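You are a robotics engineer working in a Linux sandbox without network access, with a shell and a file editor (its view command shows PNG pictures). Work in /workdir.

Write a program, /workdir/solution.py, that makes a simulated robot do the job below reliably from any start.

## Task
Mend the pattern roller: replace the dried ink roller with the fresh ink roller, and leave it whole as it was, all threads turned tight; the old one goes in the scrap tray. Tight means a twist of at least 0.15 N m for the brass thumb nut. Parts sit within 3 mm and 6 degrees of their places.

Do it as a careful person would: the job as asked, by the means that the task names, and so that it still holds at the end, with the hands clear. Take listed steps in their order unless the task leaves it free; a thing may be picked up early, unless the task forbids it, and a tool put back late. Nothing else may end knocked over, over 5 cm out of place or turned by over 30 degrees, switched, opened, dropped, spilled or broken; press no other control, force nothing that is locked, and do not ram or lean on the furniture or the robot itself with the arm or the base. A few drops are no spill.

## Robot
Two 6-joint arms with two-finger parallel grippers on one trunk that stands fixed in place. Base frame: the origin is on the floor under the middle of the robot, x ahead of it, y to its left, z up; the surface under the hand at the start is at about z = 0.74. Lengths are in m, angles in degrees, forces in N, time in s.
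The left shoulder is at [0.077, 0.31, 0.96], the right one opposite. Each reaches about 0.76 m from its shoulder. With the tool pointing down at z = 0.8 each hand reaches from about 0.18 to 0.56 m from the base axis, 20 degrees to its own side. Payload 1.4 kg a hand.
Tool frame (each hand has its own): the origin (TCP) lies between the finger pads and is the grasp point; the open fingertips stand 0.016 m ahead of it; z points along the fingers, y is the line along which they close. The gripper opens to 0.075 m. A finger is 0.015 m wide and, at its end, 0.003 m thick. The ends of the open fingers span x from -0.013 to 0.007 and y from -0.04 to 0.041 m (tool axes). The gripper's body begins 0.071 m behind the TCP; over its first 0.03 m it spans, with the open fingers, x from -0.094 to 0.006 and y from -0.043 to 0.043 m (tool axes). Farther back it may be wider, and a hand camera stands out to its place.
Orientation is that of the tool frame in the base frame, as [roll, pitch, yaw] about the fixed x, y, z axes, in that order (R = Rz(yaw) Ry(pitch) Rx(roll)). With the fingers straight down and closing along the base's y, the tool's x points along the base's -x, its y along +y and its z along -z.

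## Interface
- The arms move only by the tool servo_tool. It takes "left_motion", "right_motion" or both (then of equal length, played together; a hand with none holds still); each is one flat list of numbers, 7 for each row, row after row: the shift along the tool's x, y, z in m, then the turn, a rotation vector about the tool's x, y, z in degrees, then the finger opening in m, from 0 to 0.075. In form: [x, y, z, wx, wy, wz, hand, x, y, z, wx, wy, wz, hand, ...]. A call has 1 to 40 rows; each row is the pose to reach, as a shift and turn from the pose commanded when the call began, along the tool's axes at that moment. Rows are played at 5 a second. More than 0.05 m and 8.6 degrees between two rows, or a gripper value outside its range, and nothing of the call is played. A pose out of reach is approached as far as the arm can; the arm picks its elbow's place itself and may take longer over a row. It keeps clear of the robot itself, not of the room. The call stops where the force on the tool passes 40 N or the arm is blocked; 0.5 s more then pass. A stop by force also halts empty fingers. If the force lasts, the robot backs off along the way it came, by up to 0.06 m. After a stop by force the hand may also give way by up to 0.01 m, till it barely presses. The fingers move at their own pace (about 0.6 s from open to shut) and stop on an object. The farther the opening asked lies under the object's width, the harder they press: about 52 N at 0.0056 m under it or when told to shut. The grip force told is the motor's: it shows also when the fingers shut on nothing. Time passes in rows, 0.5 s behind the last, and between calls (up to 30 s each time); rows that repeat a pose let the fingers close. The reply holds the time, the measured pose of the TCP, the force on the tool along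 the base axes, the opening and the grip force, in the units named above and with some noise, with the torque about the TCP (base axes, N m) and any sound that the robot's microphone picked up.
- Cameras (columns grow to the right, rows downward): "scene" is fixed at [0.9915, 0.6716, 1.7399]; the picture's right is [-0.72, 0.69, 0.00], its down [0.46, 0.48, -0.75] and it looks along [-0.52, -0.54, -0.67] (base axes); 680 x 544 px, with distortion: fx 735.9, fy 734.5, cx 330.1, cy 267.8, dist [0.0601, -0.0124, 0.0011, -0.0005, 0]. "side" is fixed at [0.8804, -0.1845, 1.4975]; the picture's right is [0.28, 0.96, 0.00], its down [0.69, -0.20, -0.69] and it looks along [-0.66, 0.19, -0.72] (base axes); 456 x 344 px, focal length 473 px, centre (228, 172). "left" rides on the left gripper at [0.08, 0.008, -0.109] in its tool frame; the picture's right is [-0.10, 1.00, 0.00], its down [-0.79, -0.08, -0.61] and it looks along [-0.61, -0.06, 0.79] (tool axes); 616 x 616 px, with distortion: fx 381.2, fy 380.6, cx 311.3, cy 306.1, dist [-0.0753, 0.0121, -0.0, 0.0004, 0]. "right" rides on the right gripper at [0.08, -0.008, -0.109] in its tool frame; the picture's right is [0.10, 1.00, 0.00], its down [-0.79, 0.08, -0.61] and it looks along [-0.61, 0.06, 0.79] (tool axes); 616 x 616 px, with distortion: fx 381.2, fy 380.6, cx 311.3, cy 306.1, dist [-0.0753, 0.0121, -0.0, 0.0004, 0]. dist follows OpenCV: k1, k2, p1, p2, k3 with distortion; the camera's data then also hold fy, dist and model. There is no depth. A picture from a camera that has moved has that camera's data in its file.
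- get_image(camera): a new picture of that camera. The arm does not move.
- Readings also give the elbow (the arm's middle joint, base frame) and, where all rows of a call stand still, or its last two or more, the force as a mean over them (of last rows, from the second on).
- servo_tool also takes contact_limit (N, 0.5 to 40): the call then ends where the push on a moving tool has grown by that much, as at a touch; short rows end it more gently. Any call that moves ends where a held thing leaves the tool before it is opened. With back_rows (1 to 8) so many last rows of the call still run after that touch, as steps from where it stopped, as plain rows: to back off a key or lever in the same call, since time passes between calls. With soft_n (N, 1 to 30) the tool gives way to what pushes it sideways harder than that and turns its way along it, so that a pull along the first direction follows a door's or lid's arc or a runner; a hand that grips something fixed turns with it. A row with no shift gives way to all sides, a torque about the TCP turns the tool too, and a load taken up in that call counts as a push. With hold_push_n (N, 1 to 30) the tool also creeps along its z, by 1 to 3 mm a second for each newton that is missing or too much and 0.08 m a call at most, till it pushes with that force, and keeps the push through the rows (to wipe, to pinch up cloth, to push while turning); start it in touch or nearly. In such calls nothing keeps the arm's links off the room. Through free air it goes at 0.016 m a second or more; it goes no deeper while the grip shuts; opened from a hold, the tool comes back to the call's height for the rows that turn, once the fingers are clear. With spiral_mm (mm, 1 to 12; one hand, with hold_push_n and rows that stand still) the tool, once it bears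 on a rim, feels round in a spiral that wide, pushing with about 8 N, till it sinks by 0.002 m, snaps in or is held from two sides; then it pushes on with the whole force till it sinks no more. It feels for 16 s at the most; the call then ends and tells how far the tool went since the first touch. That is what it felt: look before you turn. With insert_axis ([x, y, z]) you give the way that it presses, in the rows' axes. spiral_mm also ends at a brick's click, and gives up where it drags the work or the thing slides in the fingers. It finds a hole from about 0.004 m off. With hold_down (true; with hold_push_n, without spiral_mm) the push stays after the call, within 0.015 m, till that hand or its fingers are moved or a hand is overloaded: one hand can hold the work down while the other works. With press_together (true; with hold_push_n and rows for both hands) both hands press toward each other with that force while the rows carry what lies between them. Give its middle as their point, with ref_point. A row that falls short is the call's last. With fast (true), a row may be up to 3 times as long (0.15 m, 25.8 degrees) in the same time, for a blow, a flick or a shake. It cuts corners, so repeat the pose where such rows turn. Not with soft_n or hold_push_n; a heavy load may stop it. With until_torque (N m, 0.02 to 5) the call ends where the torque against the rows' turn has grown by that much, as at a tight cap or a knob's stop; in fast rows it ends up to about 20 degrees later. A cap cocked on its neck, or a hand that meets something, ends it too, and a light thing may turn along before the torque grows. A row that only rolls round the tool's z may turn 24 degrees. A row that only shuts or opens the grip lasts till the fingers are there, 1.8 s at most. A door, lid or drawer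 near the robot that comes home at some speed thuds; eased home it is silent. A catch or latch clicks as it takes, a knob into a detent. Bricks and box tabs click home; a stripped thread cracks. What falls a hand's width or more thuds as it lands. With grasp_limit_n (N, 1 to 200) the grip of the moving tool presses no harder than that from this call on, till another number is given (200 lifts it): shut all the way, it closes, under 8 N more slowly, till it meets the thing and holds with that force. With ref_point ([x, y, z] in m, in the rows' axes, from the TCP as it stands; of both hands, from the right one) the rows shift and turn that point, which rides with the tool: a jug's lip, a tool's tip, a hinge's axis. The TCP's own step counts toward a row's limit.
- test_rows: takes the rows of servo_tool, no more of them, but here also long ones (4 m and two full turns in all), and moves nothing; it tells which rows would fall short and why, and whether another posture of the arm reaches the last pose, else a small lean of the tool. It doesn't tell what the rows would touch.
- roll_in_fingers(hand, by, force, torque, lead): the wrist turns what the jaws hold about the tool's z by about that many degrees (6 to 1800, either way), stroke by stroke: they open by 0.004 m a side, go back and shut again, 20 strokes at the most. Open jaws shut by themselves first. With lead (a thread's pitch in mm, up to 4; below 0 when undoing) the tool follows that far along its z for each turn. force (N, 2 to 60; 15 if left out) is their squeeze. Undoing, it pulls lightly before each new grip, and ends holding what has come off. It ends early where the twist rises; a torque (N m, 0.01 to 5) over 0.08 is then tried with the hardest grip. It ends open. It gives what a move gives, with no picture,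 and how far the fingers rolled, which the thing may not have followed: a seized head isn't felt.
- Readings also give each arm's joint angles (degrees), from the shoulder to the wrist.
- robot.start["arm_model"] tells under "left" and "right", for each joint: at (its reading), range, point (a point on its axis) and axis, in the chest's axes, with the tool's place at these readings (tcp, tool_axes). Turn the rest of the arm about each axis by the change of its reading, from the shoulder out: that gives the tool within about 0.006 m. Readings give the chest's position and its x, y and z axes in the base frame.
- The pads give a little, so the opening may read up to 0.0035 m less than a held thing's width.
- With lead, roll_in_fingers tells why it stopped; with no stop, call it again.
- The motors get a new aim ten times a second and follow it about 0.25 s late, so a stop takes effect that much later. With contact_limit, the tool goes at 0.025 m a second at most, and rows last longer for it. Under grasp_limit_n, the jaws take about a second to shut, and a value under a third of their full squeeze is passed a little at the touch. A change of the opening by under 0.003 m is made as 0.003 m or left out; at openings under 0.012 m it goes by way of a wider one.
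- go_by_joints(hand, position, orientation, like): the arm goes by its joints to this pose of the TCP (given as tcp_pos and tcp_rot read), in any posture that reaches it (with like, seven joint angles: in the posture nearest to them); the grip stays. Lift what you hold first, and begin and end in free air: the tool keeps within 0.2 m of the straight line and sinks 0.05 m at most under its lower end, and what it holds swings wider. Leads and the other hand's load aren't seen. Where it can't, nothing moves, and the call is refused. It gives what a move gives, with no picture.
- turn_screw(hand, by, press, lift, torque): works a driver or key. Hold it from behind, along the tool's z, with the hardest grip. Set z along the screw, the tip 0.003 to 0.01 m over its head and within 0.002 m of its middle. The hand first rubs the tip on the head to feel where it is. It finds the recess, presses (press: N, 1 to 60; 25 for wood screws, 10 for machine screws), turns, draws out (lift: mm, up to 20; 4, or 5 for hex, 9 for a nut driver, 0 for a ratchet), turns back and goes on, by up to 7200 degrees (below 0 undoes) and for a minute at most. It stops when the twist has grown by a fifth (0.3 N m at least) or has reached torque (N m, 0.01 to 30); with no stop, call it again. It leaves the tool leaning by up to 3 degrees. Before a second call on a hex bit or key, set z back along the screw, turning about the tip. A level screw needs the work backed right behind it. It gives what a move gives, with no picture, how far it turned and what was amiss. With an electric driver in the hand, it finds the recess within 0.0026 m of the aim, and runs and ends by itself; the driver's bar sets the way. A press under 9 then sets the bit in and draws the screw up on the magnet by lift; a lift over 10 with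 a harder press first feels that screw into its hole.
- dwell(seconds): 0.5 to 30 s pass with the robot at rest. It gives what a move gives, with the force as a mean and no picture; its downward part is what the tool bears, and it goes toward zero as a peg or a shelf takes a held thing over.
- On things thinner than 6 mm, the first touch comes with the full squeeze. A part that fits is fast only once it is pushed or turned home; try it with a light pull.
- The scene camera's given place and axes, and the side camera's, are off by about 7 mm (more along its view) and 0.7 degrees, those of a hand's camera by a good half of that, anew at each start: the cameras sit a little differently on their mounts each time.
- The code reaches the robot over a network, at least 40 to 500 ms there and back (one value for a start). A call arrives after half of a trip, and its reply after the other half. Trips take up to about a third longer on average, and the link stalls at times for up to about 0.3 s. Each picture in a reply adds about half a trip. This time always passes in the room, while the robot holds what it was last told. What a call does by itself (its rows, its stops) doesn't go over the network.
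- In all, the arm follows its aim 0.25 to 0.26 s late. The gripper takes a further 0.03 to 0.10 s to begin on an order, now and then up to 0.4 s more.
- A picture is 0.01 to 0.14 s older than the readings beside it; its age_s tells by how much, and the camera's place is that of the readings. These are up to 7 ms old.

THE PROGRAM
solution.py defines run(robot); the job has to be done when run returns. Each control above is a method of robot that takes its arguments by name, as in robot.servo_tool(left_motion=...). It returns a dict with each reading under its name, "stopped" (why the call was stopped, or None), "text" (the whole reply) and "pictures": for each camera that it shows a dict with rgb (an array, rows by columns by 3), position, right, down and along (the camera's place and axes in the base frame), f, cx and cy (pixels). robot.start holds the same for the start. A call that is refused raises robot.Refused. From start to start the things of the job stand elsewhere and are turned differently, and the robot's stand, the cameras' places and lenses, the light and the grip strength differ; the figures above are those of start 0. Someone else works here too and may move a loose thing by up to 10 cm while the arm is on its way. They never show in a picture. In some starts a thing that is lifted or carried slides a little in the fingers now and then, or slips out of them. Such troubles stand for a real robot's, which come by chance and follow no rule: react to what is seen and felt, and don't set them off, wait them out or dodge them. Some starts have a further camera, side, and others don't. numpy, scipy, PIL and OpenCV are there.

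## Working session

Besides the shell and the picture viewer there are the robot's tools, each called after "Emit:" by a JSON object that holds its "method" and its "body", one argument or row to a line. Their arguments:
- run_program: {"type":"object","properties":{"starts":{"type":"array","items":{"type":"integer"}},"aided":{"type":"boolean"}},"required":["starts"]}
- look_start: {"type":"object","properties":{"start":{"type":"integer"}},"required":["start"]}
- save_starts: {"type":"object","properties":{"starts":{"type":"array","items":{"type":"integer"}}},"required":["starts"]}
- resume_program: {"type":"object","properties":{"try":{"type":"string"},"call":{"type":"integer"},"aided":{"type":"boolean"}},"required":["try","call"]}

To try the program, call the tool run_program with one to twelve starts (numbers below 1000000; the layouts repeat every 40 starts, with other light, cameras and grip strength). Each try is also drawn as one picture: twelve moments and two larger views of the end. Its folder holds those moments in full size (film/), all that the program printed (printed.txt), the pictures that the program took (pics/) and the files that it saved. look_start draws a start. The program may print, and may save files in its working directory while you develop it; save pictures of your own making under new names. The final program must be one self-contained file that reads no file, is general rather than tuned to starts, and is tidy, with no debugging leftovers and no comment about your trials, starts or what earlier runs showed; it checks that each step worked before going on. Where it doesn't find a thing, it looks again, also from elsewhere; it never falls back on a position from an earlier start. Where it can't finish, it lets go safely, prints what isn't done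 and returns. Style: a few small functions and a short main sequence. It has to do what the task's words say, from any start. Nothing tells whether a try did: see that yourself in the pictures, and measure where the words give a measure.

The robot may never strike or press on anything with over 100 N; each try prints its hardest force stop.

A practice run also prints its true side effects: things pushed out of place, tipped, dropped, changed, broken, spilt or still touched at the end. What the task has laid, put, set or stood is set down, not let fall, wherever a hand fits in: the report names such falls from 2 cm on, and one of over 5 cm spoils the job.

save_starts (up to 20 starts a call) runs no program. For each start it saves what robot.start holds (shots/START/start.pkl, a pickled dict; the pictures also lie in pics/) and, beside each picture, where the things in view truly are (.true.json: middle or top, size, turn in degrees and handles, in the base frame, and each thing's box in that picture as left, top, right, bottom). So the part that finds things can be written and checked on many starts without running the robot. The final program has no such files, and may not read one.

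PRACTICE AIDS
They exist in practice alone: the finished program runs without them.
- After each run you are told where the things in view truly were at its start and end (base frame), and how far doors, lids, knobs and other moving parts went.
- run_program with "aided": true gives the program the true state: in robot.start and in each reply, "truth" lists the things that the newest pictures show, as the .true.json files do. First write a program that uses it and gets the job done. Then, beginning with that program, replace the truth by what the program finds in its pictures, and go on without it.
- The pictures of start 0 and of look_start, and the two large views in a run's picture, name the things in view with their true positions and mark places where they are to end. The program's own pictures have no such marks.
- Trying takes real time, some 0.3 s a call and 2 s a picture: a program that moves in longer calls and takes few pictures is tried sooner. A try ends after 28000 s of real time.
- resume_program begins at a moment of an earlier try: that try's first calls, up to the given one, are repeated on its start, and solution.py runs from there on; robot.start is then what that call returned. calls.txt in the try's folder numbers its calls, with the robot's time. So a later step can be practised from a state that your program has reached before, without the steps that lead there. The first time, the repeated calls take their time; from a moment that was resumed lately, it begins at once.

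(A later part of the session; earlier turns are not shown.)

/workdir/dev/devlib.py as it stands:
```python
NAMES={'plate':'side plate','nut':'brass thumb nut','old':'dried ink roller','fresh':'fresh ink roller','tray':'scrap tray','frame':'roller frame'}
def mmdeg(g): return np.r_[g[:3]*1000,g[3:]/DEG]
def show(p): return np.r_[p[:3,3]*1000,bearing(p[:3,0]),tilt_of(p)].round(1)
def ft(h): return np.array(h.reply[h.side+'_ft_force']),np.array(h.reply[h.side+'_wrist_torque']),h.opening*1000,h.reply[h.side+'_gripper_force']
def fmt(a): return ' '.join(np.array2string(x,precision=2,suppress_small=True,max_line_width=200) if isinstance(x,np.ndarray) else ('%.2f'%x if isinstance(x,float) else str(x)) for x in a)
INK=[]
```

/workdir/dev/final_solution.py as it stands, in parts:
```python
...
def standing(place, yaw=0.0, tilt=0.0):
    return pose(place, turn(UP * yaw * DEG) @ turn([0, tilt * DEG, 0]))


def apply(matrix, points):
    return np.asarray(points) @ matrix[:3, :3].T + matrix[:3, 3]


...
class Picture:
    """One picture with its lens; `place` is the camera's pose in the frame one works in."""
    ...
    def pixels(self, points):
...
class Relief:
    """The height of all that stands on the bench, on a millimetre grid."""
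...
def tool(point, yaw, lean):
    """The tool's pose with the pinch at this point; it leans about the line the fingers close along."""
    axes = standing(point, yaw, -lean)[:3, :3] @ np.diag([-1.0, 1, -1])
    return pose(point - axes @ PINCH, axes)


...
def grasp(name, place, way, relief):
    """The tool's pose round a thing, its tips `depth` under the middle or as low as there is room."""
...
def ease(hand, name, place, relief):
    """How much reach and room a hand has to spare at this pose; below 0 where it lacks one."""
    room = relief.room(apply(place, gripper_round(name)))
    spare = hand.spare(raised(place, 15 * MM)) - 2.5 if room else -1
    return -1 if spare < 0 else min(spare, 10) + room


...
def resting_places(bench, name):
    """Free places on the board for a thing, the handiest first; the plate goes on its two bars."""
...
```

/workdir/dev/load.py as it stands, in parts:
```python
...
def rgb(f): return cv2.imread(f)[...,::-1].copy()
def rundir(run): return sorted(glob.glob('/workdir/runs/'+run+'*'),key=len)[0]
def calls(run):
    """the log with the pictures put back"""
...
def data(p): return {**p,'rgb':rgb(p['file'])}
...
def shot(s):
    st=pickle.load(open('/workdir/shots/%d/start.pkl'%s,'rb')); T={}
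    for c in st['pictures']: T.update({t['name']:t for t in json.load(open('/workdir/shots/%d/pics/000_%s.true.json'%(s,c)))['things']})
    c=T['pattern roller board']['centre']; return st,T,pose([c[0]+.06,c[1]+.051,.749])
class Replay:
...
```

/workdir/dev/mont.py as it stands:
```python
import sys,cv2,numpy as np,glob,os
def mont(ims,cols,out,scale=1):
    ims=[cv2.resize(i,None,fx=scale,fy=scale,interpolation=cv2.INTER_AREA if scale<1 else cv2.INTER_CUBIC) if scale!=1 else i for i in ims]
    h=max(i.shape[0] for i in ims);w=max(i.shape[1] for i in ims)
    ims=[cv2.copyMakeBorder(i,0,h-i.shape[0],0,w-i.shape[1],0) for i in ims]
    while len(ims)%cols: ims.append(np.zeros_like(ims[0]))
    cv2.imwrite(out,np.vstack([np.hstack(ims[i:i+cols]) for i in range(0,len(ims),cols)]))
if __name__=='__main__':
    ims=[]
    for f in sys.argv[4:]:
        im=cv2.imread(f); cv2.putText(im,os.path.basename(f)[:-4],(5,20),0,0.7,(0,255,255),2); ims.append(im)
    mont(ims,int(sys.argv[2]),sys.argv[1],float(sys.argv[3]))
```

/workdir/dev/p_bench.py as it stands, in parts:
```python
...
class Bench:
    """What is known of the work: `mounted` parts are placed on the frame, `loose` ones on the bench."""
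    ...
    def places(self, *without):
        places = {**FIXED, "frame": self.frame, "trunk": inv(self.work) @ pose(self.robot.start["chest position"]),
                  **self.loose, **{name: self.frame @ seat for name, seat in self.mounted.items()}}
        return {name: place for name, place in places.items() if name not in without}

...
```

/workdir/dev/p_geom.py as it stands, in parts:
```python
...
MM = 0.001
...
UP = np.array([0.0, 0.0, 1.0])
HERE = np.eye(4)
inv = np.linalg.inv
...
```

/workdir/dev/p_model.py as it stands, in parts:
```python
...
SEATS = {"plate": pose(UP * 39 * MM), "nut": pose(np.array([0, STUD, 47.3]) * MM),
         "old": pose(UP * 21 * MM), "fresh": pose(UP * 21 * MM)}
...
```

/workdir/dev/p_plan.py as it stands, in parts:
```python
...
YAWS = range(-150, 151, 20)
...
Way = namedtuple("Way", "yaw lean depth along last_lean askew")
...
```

Emit:
{"method": "run_program", "body": {
  "starts": [80,82,83,85,87,90],
  "aided": true
}}

```text
start 80: the program ran to its end; ended at 1617 s after 743 calls; force stops 0; side effects: none; picture: runs/024_start80/film.png
truly, at the start (base frame, m): stamp wheel middle [0.47, 0.045, 0.77], turned -90.0 degrees; fresh ink roller middle [0.47, 0.123, 0.762], turned -54.0 degrees; side plate middle [0.47, -0.001, 0.788], turned -90.0 degrees; brass thumb nut middle [0.47, -0.043, 0.796], turned -90.0 degrees; dried ink roller middle [0.47, 0.001, 0.77], turned -90.0 degrees; roller scrap top [0.395, -0.215, 0.753], turned -90.0 degrees; scrap tray middle [0.395, -0.215, 0.761], turned -90.0 degrees; pattern roller board middle [0.41, -0.05, 0.75], turned -90.0 degrees; roller frame middle [0.47, -0.047, 0.775], turned -90.0 degrees; glitter jar middle [0.42, 0.66, 0.768],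 turned -80.0 degrees; glue bottle middle [0.5, 0.65, 0.8], turned -110.0 degrees; note card middle [0.567, 0.52, 0.741], turned -90.0 degrees; word stamp middle [0.57, -0.28, 0.777], turned -90.0 degrees; ink pad middle [0.62, 0.37, 0.748], turned -90.0 degrees; craft mat middle [0.62, -0.03, 0.741], turned -90.0 degrees; word stamp middle [0.57, -0.38, 0.777], turned -90.0 degrees
truly, at the end (base frame, m): stamp wheel middle [0.471, 0.045, 0.77], turned -91.0 degrees; fresh ink roller middle [0.47, 0.002, 0.77], turned -54.0 degrees; side plate middle [0.47, -0.001, 0.788], turned -91.0 degrees; brass thumb nut middle [0.47, -0.043, 0.796], turned 56.0 degrees; dried ink roller middle [0.396, -0.213, 0.766], turned -90.0 degrees; roller scrap top [0.395, -0.215, 0.753], turned -90.0 degrees; scrap tray middle [0.395, -0.215, 0.761], turned -90.0 degrees; chipboard tag middle [0.544, -0.52, 0.8], turned -90.0 degrees; chipboard tag middle [0.566, -0.52, 0.8], turned -90.0 degrees; word stamp middle [0.57, -0.38, 0.777], turned -90.0 degrees; chipboard tag middle [0.588, -0.52, 0.8], turned -90.0 degrees; word stamp middle [0.57, -0.28, 0.777], turned -90.0 degrees; tag rack middle [0.58, -0.52, 0.759], turned -90.0 degrees; chipboard tag middle [0.615, -0.52, 0.8], turned -90.0 degrees; pattern roller board middle [0.41, -0.05, 0.75], turned -90.0 degrees
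truly, parts that move: tag punch lever turns from 0 (shut) to 26 (open) degrees: -0 at the start, -0 to -0 on the way, -0 at the end
The thumb nut slipped out of the fingers.
The side plate slipped out of the fingers.
The dried roller slipped out of the fingers.
The fresh roller slipped out of the fingers.
The fresh roller slipped out of the fingers.
The side plate slipped out of the fingers.
The thumb nut slipped out of the fingers.
The thumb nut bears a twist of 0.28 N m.
The pattern roller is mended and the dried roller lies in the scrap tray.

start 82: the program ran to its end; ended at 1960 s after 1254 calls; force stops 0; side effects: none; picture: runs/024_start82/film.png
truly, at the start (base frame, m): stamp wheel middle [0.42, 0.145, 0.77], turned -90.0 degrees; fresh ink roller middle [0.427, 0.206, 0.762], turned -89.0 degrees; side plate middle [0.42, 0.099, 0.788], turned -90.0 degrees; brass thumb nut middle [0.42, 0.057, 0.796], turned -90.0 degrees; dried ink roller middle [0.42, 0.101, 0.77], turned -90.0 degrees; roller scrap top [0.345, -0.115, 0.753], turned -90.0 degrees; scrap tray middle [0.345, -0.115, 0.761], turned -90.0 degrees; pattern roller board middle [0.36, 0.05, 0.75], turned -90.0 degrees; roller frame middle [0.42, 0.053, 0.775], turned -90.0 degrees; word stamp middle [0.52, -0.18, 0.777], turned -90.0 degrees; ink pad middle [0.57, 0.33, 0.748], turned -90.0 degrees; craft mat middle [0.57, 0.07, 0.741], turned -90.0 degrees; word stamp middle [0.52, -0.28, 0.777], turned -90.0 degrees; card offcut middle [0.6, -0.115, 0.741], turned -168.0 degrees; ink pad middle [0.57, 0.47, 0.748], turned -90.0 degrees
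truly, at the end (base frame, m): stamp wheel middle [0.421, 0.143, 0.77], turned -90.0 degrees; fresh ink roller middle [0.42, 0.1, 0.77], turned -91.0 degrees; side plate middle [0.421, 0.098, 0.788], turned -91.0 degrees; brass thumb nut middle [0.42, 0.056, 0.796], turned 54.0 degrees; dried ink roller middle [0.346, -0.116, 0.766], turned -90.0 degrees; roller scrap top [0.345, -0.116, 0.753], turned -90.0 degrees; chipboard tag middle [0.494, -0.42, 0.8], turned -90.0 degrees; chipboard tag middle [0.516, -0.42, 0.8], turned -90.0 degrees; scrap tray middle [0.345, -0.116, 0.761], turned -90.0 degrees; tag rack middle [0.53, -0.42, 0.759], turned -90.0 degrees; word stamp middle [0.52, -0.28, 0.777], turned -90.0 degrees; ink pad middle [0.57, 0.33, 0.748], turned -90.0 degrees; ink pad middle [0.57, 0.47, 0.748], turned -90.0 degrees; word stamp middle [0.52, -0.18, 0.777], turned -90.0 degrees; note card middle [0.517, 0.62, 0.741], turned -90.0 degrees; card rack middle [0.55, -0.59, 0.759], turned -90.0 degrees
truly, parts that move: tag punch lever turns from 0 (shut) to 26 (open) degrees: -0 at the start, -0 to -0 on the way, -0 at the end; eyelet press handle turns from 0 (shut) to 60 (open) degrees: -0 at the start, -0 to -0 on the way, -0 at the end
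The thumb nut slipped out of the fingers.
The side plate slipped out of the fingers.
The dried roller slipped out of the fingers.
The fresh roller slipped out of the fingers.
The side plate slipped out of the fingers.
The thumb nut slipped out of the fingers.
The thumb nut bears a twist of 0.04 N m.
The thumb nut bears a twist of 0.05 N m.
The thumb nut bears a twist of 0.03 N m.
The thumb nut bears a twist of 0.02 N m.
The thumb nut bears a twist of 0.01 N m.
The job is not done: the thumb nut is not tight.

start 83: the program ran to its end; ended at 1105 s after 625 calls; force stops 0; side effects: none; picture: runs/024_start83/film.png
truly, at the start (base frame, m): stamp wheel middle [0.37, 0.095, 0.77], turned -90.0 degrees; fresh ink roller middle [0.253, 0.196, 0.762], turned 151.0 degrees; side plate middle [0.37, 0.049, 0.788], turned -90.0 degrees; brass thumb nut middle [0.37, 0.007, 0.796], turned -90.0 degrees; dried ink roller middle [0.37, 0.051, 0.77], turned -90.0 degrees; roller scrap top [0.295, -0.165, 0.753], turned -90.0 degrees; scrap tray middle [0.295, -0.165, 0.761], turned -90.0 degrees; roller frame middle [0.37, 0.003, 0.775], turned -90.0 degrees; pattern roller board middle [0.31, 0.0, 0.75], turned -90.0 degrees; word stamp middle [0.47, -0.23, 0.777], turned -90.0 degrees; ink pad middle [0.52, 0.28, 0.748], turned -90.0 degrees; craft mat middle [0.52, 0.02, 0.741], turned -90.0 degrees; card offcut middle [0.55, -0.165, 0.741], turned -168.0 degrees; word stamp middle [0.47, -0.33, 0.777], turned -90.0 degrees; marker middle [0.575, -0.28, 0.747], turned -96.0 degrees; ink pad middle [0.52, 0.42, 0.748], turned -90.0 degrees
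truly, at the end (base frame, m): stamp wheel middle [0.371, 0.096, 0.77], turned -90.0 degrees; fresh ink roller middle [0.371, 0.052, 0.77], turned 56.0 degrees; side plate middle [0.371, 0.05, 0.788], turned -90.0 degrees; brass thumb nut middle [0.37, 0.008, 0.796], turned 99.0 degrees; dried ink roller middle [0.299, -0.167, 0.766], turned -150.0 degrees; roller scrap top [0.295, -0.165, 0.753], turned -90.0 degrees; chipboard tag middle [0.444, -0.47, 0.8], turned -90.0 degrees; chipboard tag middle [0.466, -0.47, 0.8], turned -90.0 degrees; chipboard tag middle [0.488, -0.47, 0.8], turned -90.0 degrees; word stamp middle [0.47, -0.33, 0.777], turned -90.0 degrees; tag rack middle [0.48, -0.47, 0.759], turned -90.0 degrees; scrap tray middle [0.295, -0.165, 0.761], turned -90.0 degrees; chipboard tag middle [0.515, -0.47, 0.8], turned -90.0 degrees; ink pad middle [0.52, 0.42, 0.748], turned -90.0 degrees; word stamp middle [0.47, -0.23, 0.777], turned -90.0 degrees; note card middle [0.467, 0.57, 0.741], turned -90.0 degrees
truly, parts that move: tag punch lever turns from 0 (shut) to 26 (open) degrees: -0 at the start, -0 to -0 on the way, -0 at the end
The thumb nut slipped out of the fingers.
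The side plate slipped out of the fingers.
The dried roller slipped out of the fingers.
The fresh roller slipped out of the fingers.
The fresh roller slipped out of the fingers.
The side plate slipped out of the fingers.
The thumb nut slipped out of the fingers.
The thumb nut bears a twist of 0.30 N m.
The pattern roller is mended and the dried roller lies in the scrap tray.

start 85: the program ran to its end; ended at 1240 s after 728 calls; force stops 0; side effects: none; picture: runs/024_start85/film.png
truly, at the start (base frame, m): stamp wheel middle [0.42, 0.195, 0.77], turned -90.0 degrees; fresh ink roller middle [0.32, 0.228, 0.762], turned -81.0 degrees; side plate middle [0.42, 0.149, 0.788], turned -90.0 degrees; brass thumb nut middle [0.42, 0.107, 0.796], turned -90.0 degrees; dried ink roller middle [0.42, 0.151, 0.77], turned -90.0 degrees; roller scrap top [0.345, -0.065, 0.753], turned -90.0 degrees; scrap tray middle [0.345, -0.065, 0.761], turned -90.0 degrees; pattern roller board middle [0.36, 0.1, 0.75], turned -90.0 degrees; roller frame middle [0.42, 0.103, 0.775], turned -90.0 degrees; word stamp middle [0.52, -0.13, 0.777], turned -90.0 degrees; ink pad middle [0.57, 0.38, 0.748], turned -90.0 degrees; word stamp middle [0.52, -0.23, 0.777], turned -90.0 degrees; card offcut middle [0.6, -0.065, 0.741], turned -168.0 degrees; craft mat middle [0.57, 0.12, 0.741], turned -90.0 degrees; ink pad middle [0.57, 0.52, 0.748], turned -90.0 degrees; chipboard tag middle [0.494, -0.37, 0.8], turned -90.0 degrees
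truly, at the end (base frame, m): stamp wheel middle [0.421, 0.195, 0.77], turned -91.0 degrees; fresh ink roller middle [0.421, 0.151, 0.77], turned -121.0 degrees; side plate middle [0.421, 0.149, 0.788], turned -91.0 degrees; brass thumb nut middle [0.42, 0.107, 0.796], turned 103.0 degrees; dried ink roller middle [0.357, -0.07, 0.766], turned -97.0 degrees; roller scrap top [0.345, -0.065, 0.753], turned -90.0 degrees; chipboard tag middle [0.494, -0.37, 0.8], turned -90.0 degrees; chipboard tag middle [0.516, -0.37, 0.8], turned -90.0 degrees; chipboard tag middle [0.538, -0.37, 0.8], turned -90.0 degrees; tag rack middle [0.53, -0.37, 0.759], turned -90.0 degrees; chipboard tag middle [0.565, -0.37, 0.8], turned -90.0 degrees; word stamp middle [0.52, -0.23, 0.777], turned -90.0 degrees; scrap tray middle [0.345, -0.065, 0.761], turned -90.0 degrees; card rack middle [0.55, -0.54, 0.759], turned -90.0 degrees; pattern roller board middle [0.36, 0.1, 0.75], turned -90.0 degrees; ink pad middle [0.57, 0.38, 0.748], turned -90.0 degrees
truly, parts that move: tag punch lever turns from 0 (shut) to 26 (open) degrees: -0 at the start, -0 to -0 on the way, -0 at the end
The thumb nut slipped out of the fingers.
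The side plate slipped out of the fingers.
The dried roller slipped out of the fingers.
The fresh roller slipped out of the fingers.
The side plate slipped out of the fingers.
The thumb nut slipped out of the fingers.
The thumb nut bears a twist of 0.29 N m.
The pattern roller is mended and the dried roller lies in the scrap tray.

start 87: the program ran to its end; ended at 1130 s after 596 calls; force stops 0; side effects: none; picture: runs/024_start87/film.png
truly, at the start (base frame, m): stamp wheel middle [0.47, 0.045, 0.77], turned -90.0 degrees; fresh ink roller middle [0.392, 0.165, 0.762], turned 99.0 degrees; side plate middle [0.47, -0.001, 0.788], turned -90.0 degrees; brass thumb nut middle [0.47, -0.043, 0.796], turned -90.0 degrees; dried ink roller middle [0.47, 0.001, 0.77], turned -90.0 degrees; roller scrap top [0.395, -0.215, 0.753], turned -90.0 degrees; scrap tray middle [0.395, -0.215, 0.761], turned -90.0 degrees; pattern roller board middle [0.41, -0.05, 0.75], turned -90.0 degrees; roller frame middle [0.47, -0.047, 0.775], turned -90.0 degrees; word stamp middle [0.57, -0.28, 0.777], turned -90.0 degrees; ink pad middle [0.62, 0.23, 0.748], turned -90.0 degrees; craft mat middle [0.62, -0.03, 0.741], turned -90.0 degrees; word stamp middle [0.57, -0.38, 0.777], turned -90.0 degrees; card offcut middle [0.65, -0.215, 0.741], turned -168.0 degrees; ink pad middle [0.62, 0.37, 0.748], turned -90.0 degrees
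truly, at the end (base frame, m): stamp wheel middle [0.47, 0.045, 0.77], turned -91.0 degrees; fresh ink roller middle [0.47, 0.002, 0.77], turned -141.0 degrees; side plate middle [0.47, 0.0, 0.788], turned -91.0 degrees; brass thumb nut middle [0.47, -0.043, 0.796], turned 117.0 degrees; dried ink roller middle [0.394, -0.213, 0.766], turned -91.0 degrees; roller scrap top [0.395, -0.215, 0.753], turned -90.0 degrees; scrap tray middle [0.395, -0.215, 0.761], turned -90.0 degrees; chipboard tag middle [0.544, -0.52, 0.8], turned -90.0 degrees; chipboard tag middle [0.566, -0.52, 0.8], turned -90.0 degrees; word stamp middle [0.57, -0.38, 0.777], turned -90.0 degrees; chipboard tag middle [0.588, -0.52, 0.8], turned -90.0 degrees; glitter jar middle [0.42, 0.66, 0.768], turned -80.0 degrees; word stamp middle [0.57, -0.28, 0.777], turned -90.0 degrees; tag rack middle [0.58, -0.52, 0.759], turned -90.0 degrees; glue bottle middle [0.5, 0.65, 0.8], turned -110.0 degrees; note card middle [0.567, 0.52, 0.741], turned -90.0 degrees
truly, parts that move: tag punch lever turns from 0 (shut) to 26 (open) degrees: -0 at the start, -0 to -0 on the way, -0 at the end
The thumb nut slipped out of the fingers.
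The side plate slipped out of the fingers.
The dried roller slipped out of the fingers.
The fresh roller slipped out of the fingers.
The side plate slipped out of the fingers.
The thumb nut bears a twist of 0.28 N m.
The pattern roller is mended and the dried roller lies in the scrap tray.

start 90: the program ran to its end; ended at 2128 s after 1334 calls; force stops 0; side effects: none; picture: runs/024_start90/film.png
truly, at the start (base frame, m): stamp wheel middle [0.42, 0.045, 0.77], turned -90.0 degrees; fresh ink roller middle [0.294, 0.124, 0.762], turned 66.0 degrees; side plate middle [0.42, -0.001, 0.788], turned -90.0 degrees; brass thumb nut middle [0.42, -0.043, 0.796], turned -90.0 degrees; dried ink roller middle [0.42, 0.001, 0.77], turned -90.0 degrees; roller scrap top [0.345, -0.215, 0.753], turned -90.0 degrees; scrap tray middle [0.345, -0.215, 0.761], turned -90.0 degrees; pattern roller board middle [0.36, -0.05, 0.75], turned -90.0 degrees; roller frame middle [0.42, -0.047, 0.775], turned -90.0 degrees; word stamp middle [0.52, -0.28, 0.777], turned -90.0 degrees; ink pad middle [0.57, 0.23, 0.748], turned -90.0 degrees; craft mat middle [0.57, -0.03, 0.741], turned -90.0 degrees; card offcut middle [0.6, -0.215, 0.741], turned -168.0 degrees; word stamp middle [0.52, -0.38, 0.777], turned -90.0 degrees; ink pad middle [0.57, 0.37, 0.748], turned -90.0 degrees; marker middle [0.625, -0.33, 0.747], turned -96.0 degrees
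truly, at the end (base frame, m): stamp wheel middle [0.423, 0.047, 0.77], turned -89.0 degrees; fresh ink roller middle [0.424, 0.003, 0.77], turned 27.0 degrees; side plate middle [0.424, 0.0, 0.788], turned -90.0 degrees; brass thumb nut middle [0.423, -0.041, 0.796], turned -80.0 degrees; dried ink roller middle [0.341, -0.215, 0.766], turned -134.0 degrees; roller scrap top [0.347, -0.214, 0.753], turned -90.0 degrees; scrap tray middle [0.347, -0.214, 0.761], turned -90.0 degrees; chipboard tag middle [0.494, -0.52, 0.8], turned -90.0 degrees; chipboard tag middle [0.516, -0.52, 0.8], turned -90.0 degrees; word stamp middle [0.52, -0.38, 0.777], turned -90.0 degrees; chipboard tag middle [0.538, -0.52, 0.8], turned -90.0 degrees; word stamp middle [0.52, -0.28, 0.777], turned -90.0 degrees; tag rack middle [0.53, -0.52, 0.759], turned -90.0 degrees; chipboard tag middle [0.565, -0.52, 0.8], turned -90.0 degrees; note card middle [0.517, 0.52, 0.741], turned -90.0 degrees; ink pad middle [0.57, 0.37, 0.748], turned -90.0 degrees
truly, parts that move: tag punch lever turns from 0 (shut) to 26 (open) degrees: -0 at the start, -0 to -0 on the way, -0 at the end
The thumb nut slipped out of the fingers.
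The side plate slipped out of the fingers.
The dried roller slipped out of the fingers.
The fresh roller slipped out of the fingers.
The side plate slipped out of the fingers.
The thumb nut slipped out of the fingers.
The thumb nut bears a twist of 0.00 N m.
The thumb nut bears a twist of 0.04 N m.
The thumb nut bears a twist of 0.03 N m.
The thumb nut bears a twist of 0.00 N m.
The job is not done: the thumb nut is not tight.
```

```bash
cd /workdir; for s in 80 82 83 85 87 90; do echo == $s; grep -E 'drop nut|SLIP nut|spot nut|plan nut|seated nut|tight|lowered.*' runs/024_start$s/notes.txt | awk '/plan nut/{p=1} p' | grep -v -E 'lowered.* (2[78]|3[12])\.[0-9]0 [0-9.]+ T' | sed -E 's/ \[[^]]*\] \[[^]]*\] \[[^]]*\] [0-9.]+ [0-9.]+//; s/put.*//; s/T\([^)]*\)$/&/' | cut -c1-125 | head -$([ $s = 82 -o $s = 90 ] && echo 19 || echo 0); done; python3 - <<'E'
import pickle
for s in (80,82,83,85,87,90):
    L=pickle.load(open('/workdir/runs/024_start%d/log.pkl'%s,'rb')); t=[x for x in L[-1][2].get('truth',[]) if 'nut' in x['name']] or [x for l in L for x in (l[2].get('truth') or []) if isinstance(l[2],dict) and 'nut' in x['name']][-1:]
    print(s,t[0])
E
```

```text
== 80
== 82
115 241s plan nut left [-10.   15.    3.6   0.   15.    0. ] 
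131 263s SOUND drop nut [-31.2 -84.1  80. ]
132 267s SLIP nut T(-33,-72,5 114/180)
138 282s    spot nut 0.64 [-33.6 -73.9   5.   17.6   0. ] T(-33,-72,5 114/180)
268 517s plan nut left [10.  22.   3.6  0.  22.   0. ] 
279 542s SOUND drop nut [-30.  -69.2  79.8]
280 545s SLIP nut T(-33,-73,5 114/180)
283 549s    seated nut 0 [0. 0. 0. 0. 0. 0.] z 50.30 T(-33,-73,5 114/180) T(0,-48,26 -90/0)
285 552s    seated nut 0 [0. 0. 0. 0. 0. 0.] z 50.30 T(-33,-73,5 114/180) T(0,-48,26 -90/0)
285 552s    spot nut 0.70 [-32.7 -72.6  -4.8 -99.1   0.3] T(-33,-73,5 114/180)
292 560s    spot nut 0.84 [-34.  -72.1   5.  -27.3   0. ] T(-33,-73,5 114/180)
293 560s plan nut left [10.  29.   3.6  0.  29.   0. ] 
299 571s    spot nut 0.80 [-86.6 -28.5   5.  154.4   0. ] T(-86,-28,5 108/180)
300 571s plan nut left [-10.   15.    3.6   0.   15.    0. ] 
318 602s lowered [-0.56 -0.08 -7.16] T(1,-44,47 108/180) T(0,-48,26 -90/0)
321 606s    seated nut 0.75 [ 0.15  0.42 -4.01 -0.03  0.1  -0.  ] z 46.29 T(1,-44,47 108/180) T(0,-48,26 -90/0)
355 679s    seated nut 0.83 [ 0.59 -0.08 -5.03 -0.13  0.09 -0.  ] z 45.27 T(1,-45,47 -68/180) T(1,-49,26 -90/0)
359 690s    seated nut 0.57 [ 0.27 -0.2  -4.29  0.04  0.03 -0.01] z 46.01 T(1,-45,47 -68/180) T(1,-49,26 -90/0)
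508 882s tight 0.02 0.04 -0.00
== 83
== 85
== 87
== 90
120 251s plan nut left [-10.   15.    3.6   0.   15.    0. ] 
138 282s SOUND drop nut [ -50.  -110.    80.2]
139 287s SLIP nut T(-49,-110,5 122/0)
145 301s    spot nut 0.63 [ -49.2 -111.2    5.1  161.9    1.1] T(-49,-110,5 122/0)
317 617s plan nut right [50.  22.   3.6  0.  22.   0. ] 
332 649s SOUND drop nut [  1.1 -44.1  72. ]
333 652s SLIP nut T(85,-63,-1 28/180)
336 656s    seated nut 0 [0. 0. 0. 0. 0. 0.] z 50.30 T(85,-63,-1 28/180) T(1,-48,26 -89/0)
338 662s    seated nut 0 [0. 0. 0. 0. 0. 0.] z 50.30 T(85,-63,-1 28/180) T(1,-48,26 -89/0)
338 662s    spot nut 0.85 [ 85.9 -63.4  -4.  -65.1   0. ] T(85,-63,-1 28/180)
339 662s plan nut right [50.  15.   3.6  0.  15.   0. ] 
361 703s lowered [-0.3   0.51 -6.19] T(0,-44,50 28/177) T(1,-48,26 -89/0)
364 707s    seated nut 0.87 [-0.72  0.3  -5.61  0.12 -0.1  -0.  ] z 44.69 T(0,-44,47 28/180) T(1,-48,26 -89/0)
365 707s plan nut left [-50.   15.    3.6   0.   15.    0. ] 
375 734s    seated nut 0.62 [-0.23 -0.09 -7.67  0.03 -0.02 -0.  ] z 42.63 T(0,-44,47 28/180) T(1,-48,26 -89/0)
376 734s    spot nut 0.85 [ -2.6 -44.4  45.   -2.3  89.9] T(0,-44,47 28/180)
378 737s    seated nut 0.44 [-0.24 -0.07 -7.12  0.01 -0.01 -0.  ] z 43.18 T(0,-44,47 28/180) T(1,-48,26 -89/0)
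379 737s    spot nut 0.71 [ -0.9 -45.2  44.4 177.6   0.4] T(0,-44,47 28/180)
381 740s    seated nut 0.50 [-0.22 -0.06 -7.02  0.01 -0.01 -0.  ] z 43.28 T(0,-44,47 28/180) T(1,-48,26 -89/0)
80 {'name': 'brass thumb nut', 'centre': [0.47, -0.043, 0.796], 'size': [0.024, 0.024, 0.01], 'yaw': 56.0, 'tilt': 0, 'foot_top_z': [0.791, 0.801]}
82 {'name': 'brass thumb nut', 'centre': [0.42, 0.056, 0.796], 'size': [0.024, 0.024, 0.01], 'yaw': 54.0, 'tilt': 180, 'foot_top_z': [0.791, 0.801]}
83 {'name': 'brass thumb nut', 'centre': [0.37, 0.008, 0.796], 'size': [0.024, 0.024, 0.01], 'yaw': 99.0, 'tilt': 0, 'foot_top_z': [0.791, 0.801]}
85 {'name': 'brass thumb nut', 'centre': [0.42, 0.107, 0.796], 'size': [0.024, 0.024, 0.01], 'yaw': 103.0, 'tilt': 0, 'foot_top_z': [0.791, 0.801]}
87 {'name': 'brass thumb nut', 'centre': [0.47, -0.043, 0.796], 'size': [0.024, 0.024, 0.01], 'yaw': 117.0, 'tilt': 0, 'foot_top_z': [0.791, 0.801]}
90 {'name': 'brass thumb nut', 'centre': [0.423, -0.041, 0.796], 'size': [0.024, 0.024, 0.01], 'yaw': -80.0, 'tilt': 180, 'foot_top_z': [0.791, 0.801]}
```

```bash
cd /workdir/dev; python3 - <<'E'
from load import *
ims=[]
for run,cs in(('024_start82',(139,304,306,308,312,321)),('024_start83',None)):
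    L=calls(run); K=pickle.load(open(rundir(run)+'/kept.pkl','rb'))
    if cs is None:
        ks=[k for k in K if k['load']=='nut' or 'nut' in k['loose']]; i=max(j for j,k in enumerate(ks) if k['load']=='nut'); ks=ks[i-9:i+2:2]
    else: ks=[[k for k in K if k['call']<=c][-1] for c in cs]
    row=[]
    for k in ks:
        pic=Picture(data(L[k['call']][2]['pictures'][k['side']])); pic.place=k['cam']
        P=k['tcp']@k['hold'] if k['load']=='nut' else k['loose'].get('nut',k['frame']@k['mounted'].get('nut',HERE))
        u,v=pic.pixels(P[:3,3]).astype(int); im=cv2.getRectSubPix(pic.rgb[...,::-1].astype(np.uint8),(100,100),(float(u),float(v))); row.append(cv2.resize(im,(200,200),interpolation=cv2.INTER_CUBIC))
    ims.append(np.hstack(row))
cv2.imwrite('/workdir/v/m.png',np.vstack(ims))
E
cat > t45.py <<'E'
from load import *
seen=set()
for s in range(40):
    st,T,W=shot(s); key=tuple(W[:2,3].round(2))
    if key in seen: continue
    seen.add(key); b=Bench(Replay(st)); b.work=W
    for n in('fresh','tray'): t=T[NAMES[n]]; b.loose[n]=standing(apply(inv(W),t['centre']),t['yaw']+90,t['tilt'])
    b.loose.pop('fresh'); relief=Relief(b.places('nut')); o=[]
    def okw(place,lean):
        r=[]
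        for h in b.hands:
            for yaw in YAWS:
                take,depth=grasp('nut',place,Way(yaw,lean,3.6*MM,0,0,0),relief)
                if depth>1.5*MM and ease(h,'nut',take,relief)>=0: r.append('%s%d'%(h.side[0],yaw))
        return r
    for nm,place in(('stud',SEATS['nut']),('board',resting_places(b,'nut')[0])):
        o.append(nm+' '+' '.join('%d:%d'%(l,len(okw(place,l))) for l in((43,50,57,64,71) if nm=='stud' else (36,40,43,46))))
    g=resting_places(b,'nut')[0]
    o.append('put '+' '.join('%d:%d'%(l,sum(ease(h,'nut',tool(g[:3,3]+UP*.007,y,l),relief)>=0 for h in b.hands for y in YAWS)) for l in(-28,-34,-40,-46,-52)))
    print(s,key,' | '.join(o),flush=True)
E
python3 t45.py | sed 's/np.float64//g'
```

```text
0 ((0.47), (0.0)) stud 43:17 50:17 57:17 64:16 71:15 | board 36:14 40:14 43:11 46:11 | put -28:4 -34:4 -40:3 -46:0 -52:0
1 ((0.52), (0.05)) stud 43:14 50:14 57:14 64:14 71:14 | board 36:15 40:15 43:12 46:12 | put -28:5 -34:4 -40:3 -46:0 -52:0
2 ((0.42), (0.1)) stud 43:18 50:17 57:17 64:16 71:15 | board 36:15 40:15 43:13 46:13 | put -28:7 -34:6 -40:3 -46:0 -52:0
3 ((0.37), (0.05)) stud 43:19 50:16 57:16 64:16 71:16 | board 36:10 40:10 43:8 46:8 | put -28:6 -34:6 -40:4 -46:0 -52:0
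5 ((0.42), (0.15)) stud 43:16 50:15 57:15 64:15 71:14 | board 36:15 40:15 43:13 46:12 | put -28:7 -34:5 -40:4 -46:0 -52:0
8 ((0.37), (0.1)) stud 43:18 50:18 57:16 64:16 71:14 | board 36:11 40:10 43:7 46:7 | put -28:7 -34:7 -40:3 -46:0 -52:0
10 ((0.42), (0.0)) stud 43:18 50:17 57:17 64:16 71:15 | board 36:14 40:14 43:12 46:12 | put -28:5 -34:6 -40:4 -46:0 -52:0
11 ((0.47), (0.1)) stud 43:17 50:17 57:17 64:16 71:15 | board 36:15 40:15 43:13 46:13 | put -28:5 -34:5 -40:3 -46:0 -52:0
13 ((0.52), (0.1)) stud 43:15 50:15 57:14 64:15 71:14 | board 36:15 40:15 43:13 46:13 | put -28:4 -34:3 -40:3 -46:0 -52:0
17 ((0.42), (0.05)) stud 43:18 50:18 57:16 64:16 71:16 | board 36:15 40:15 43:12 46:12 | put -28:7 -34:6 -40:5 -46:0 -52:0
22 ((0.37), (-0.05)) stud 43:18 50:18 57:18 64:15 71:14 | board 36:10 40:9 43:7 46:7 | put -28:5 -34:5 -40:4 -46:0 -52:0
23 ((0.37), (0.0)) stud 43:19 50:18 57:16 64:16 71:16 | board 36:10 40:10 43:8 46:8 | put -28:6 -34:6 -40:5 -46:0 -52:0
26 ((0.47), (0.05)) stud 43:18 50:17 57:16 64:16 71:16 | board 36:14 40:14 43:12 46:12 | put -28:5 -34:6 -40:5 -46:0 -52:0
38 ((0.42), (-0.05)) stud 43:17 50:17 57:16 64:15 71:14 | board 36:14 40:14 43:12 46:11 | put -28:4 -34:4 -40:3 -46:0 -52:0
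```

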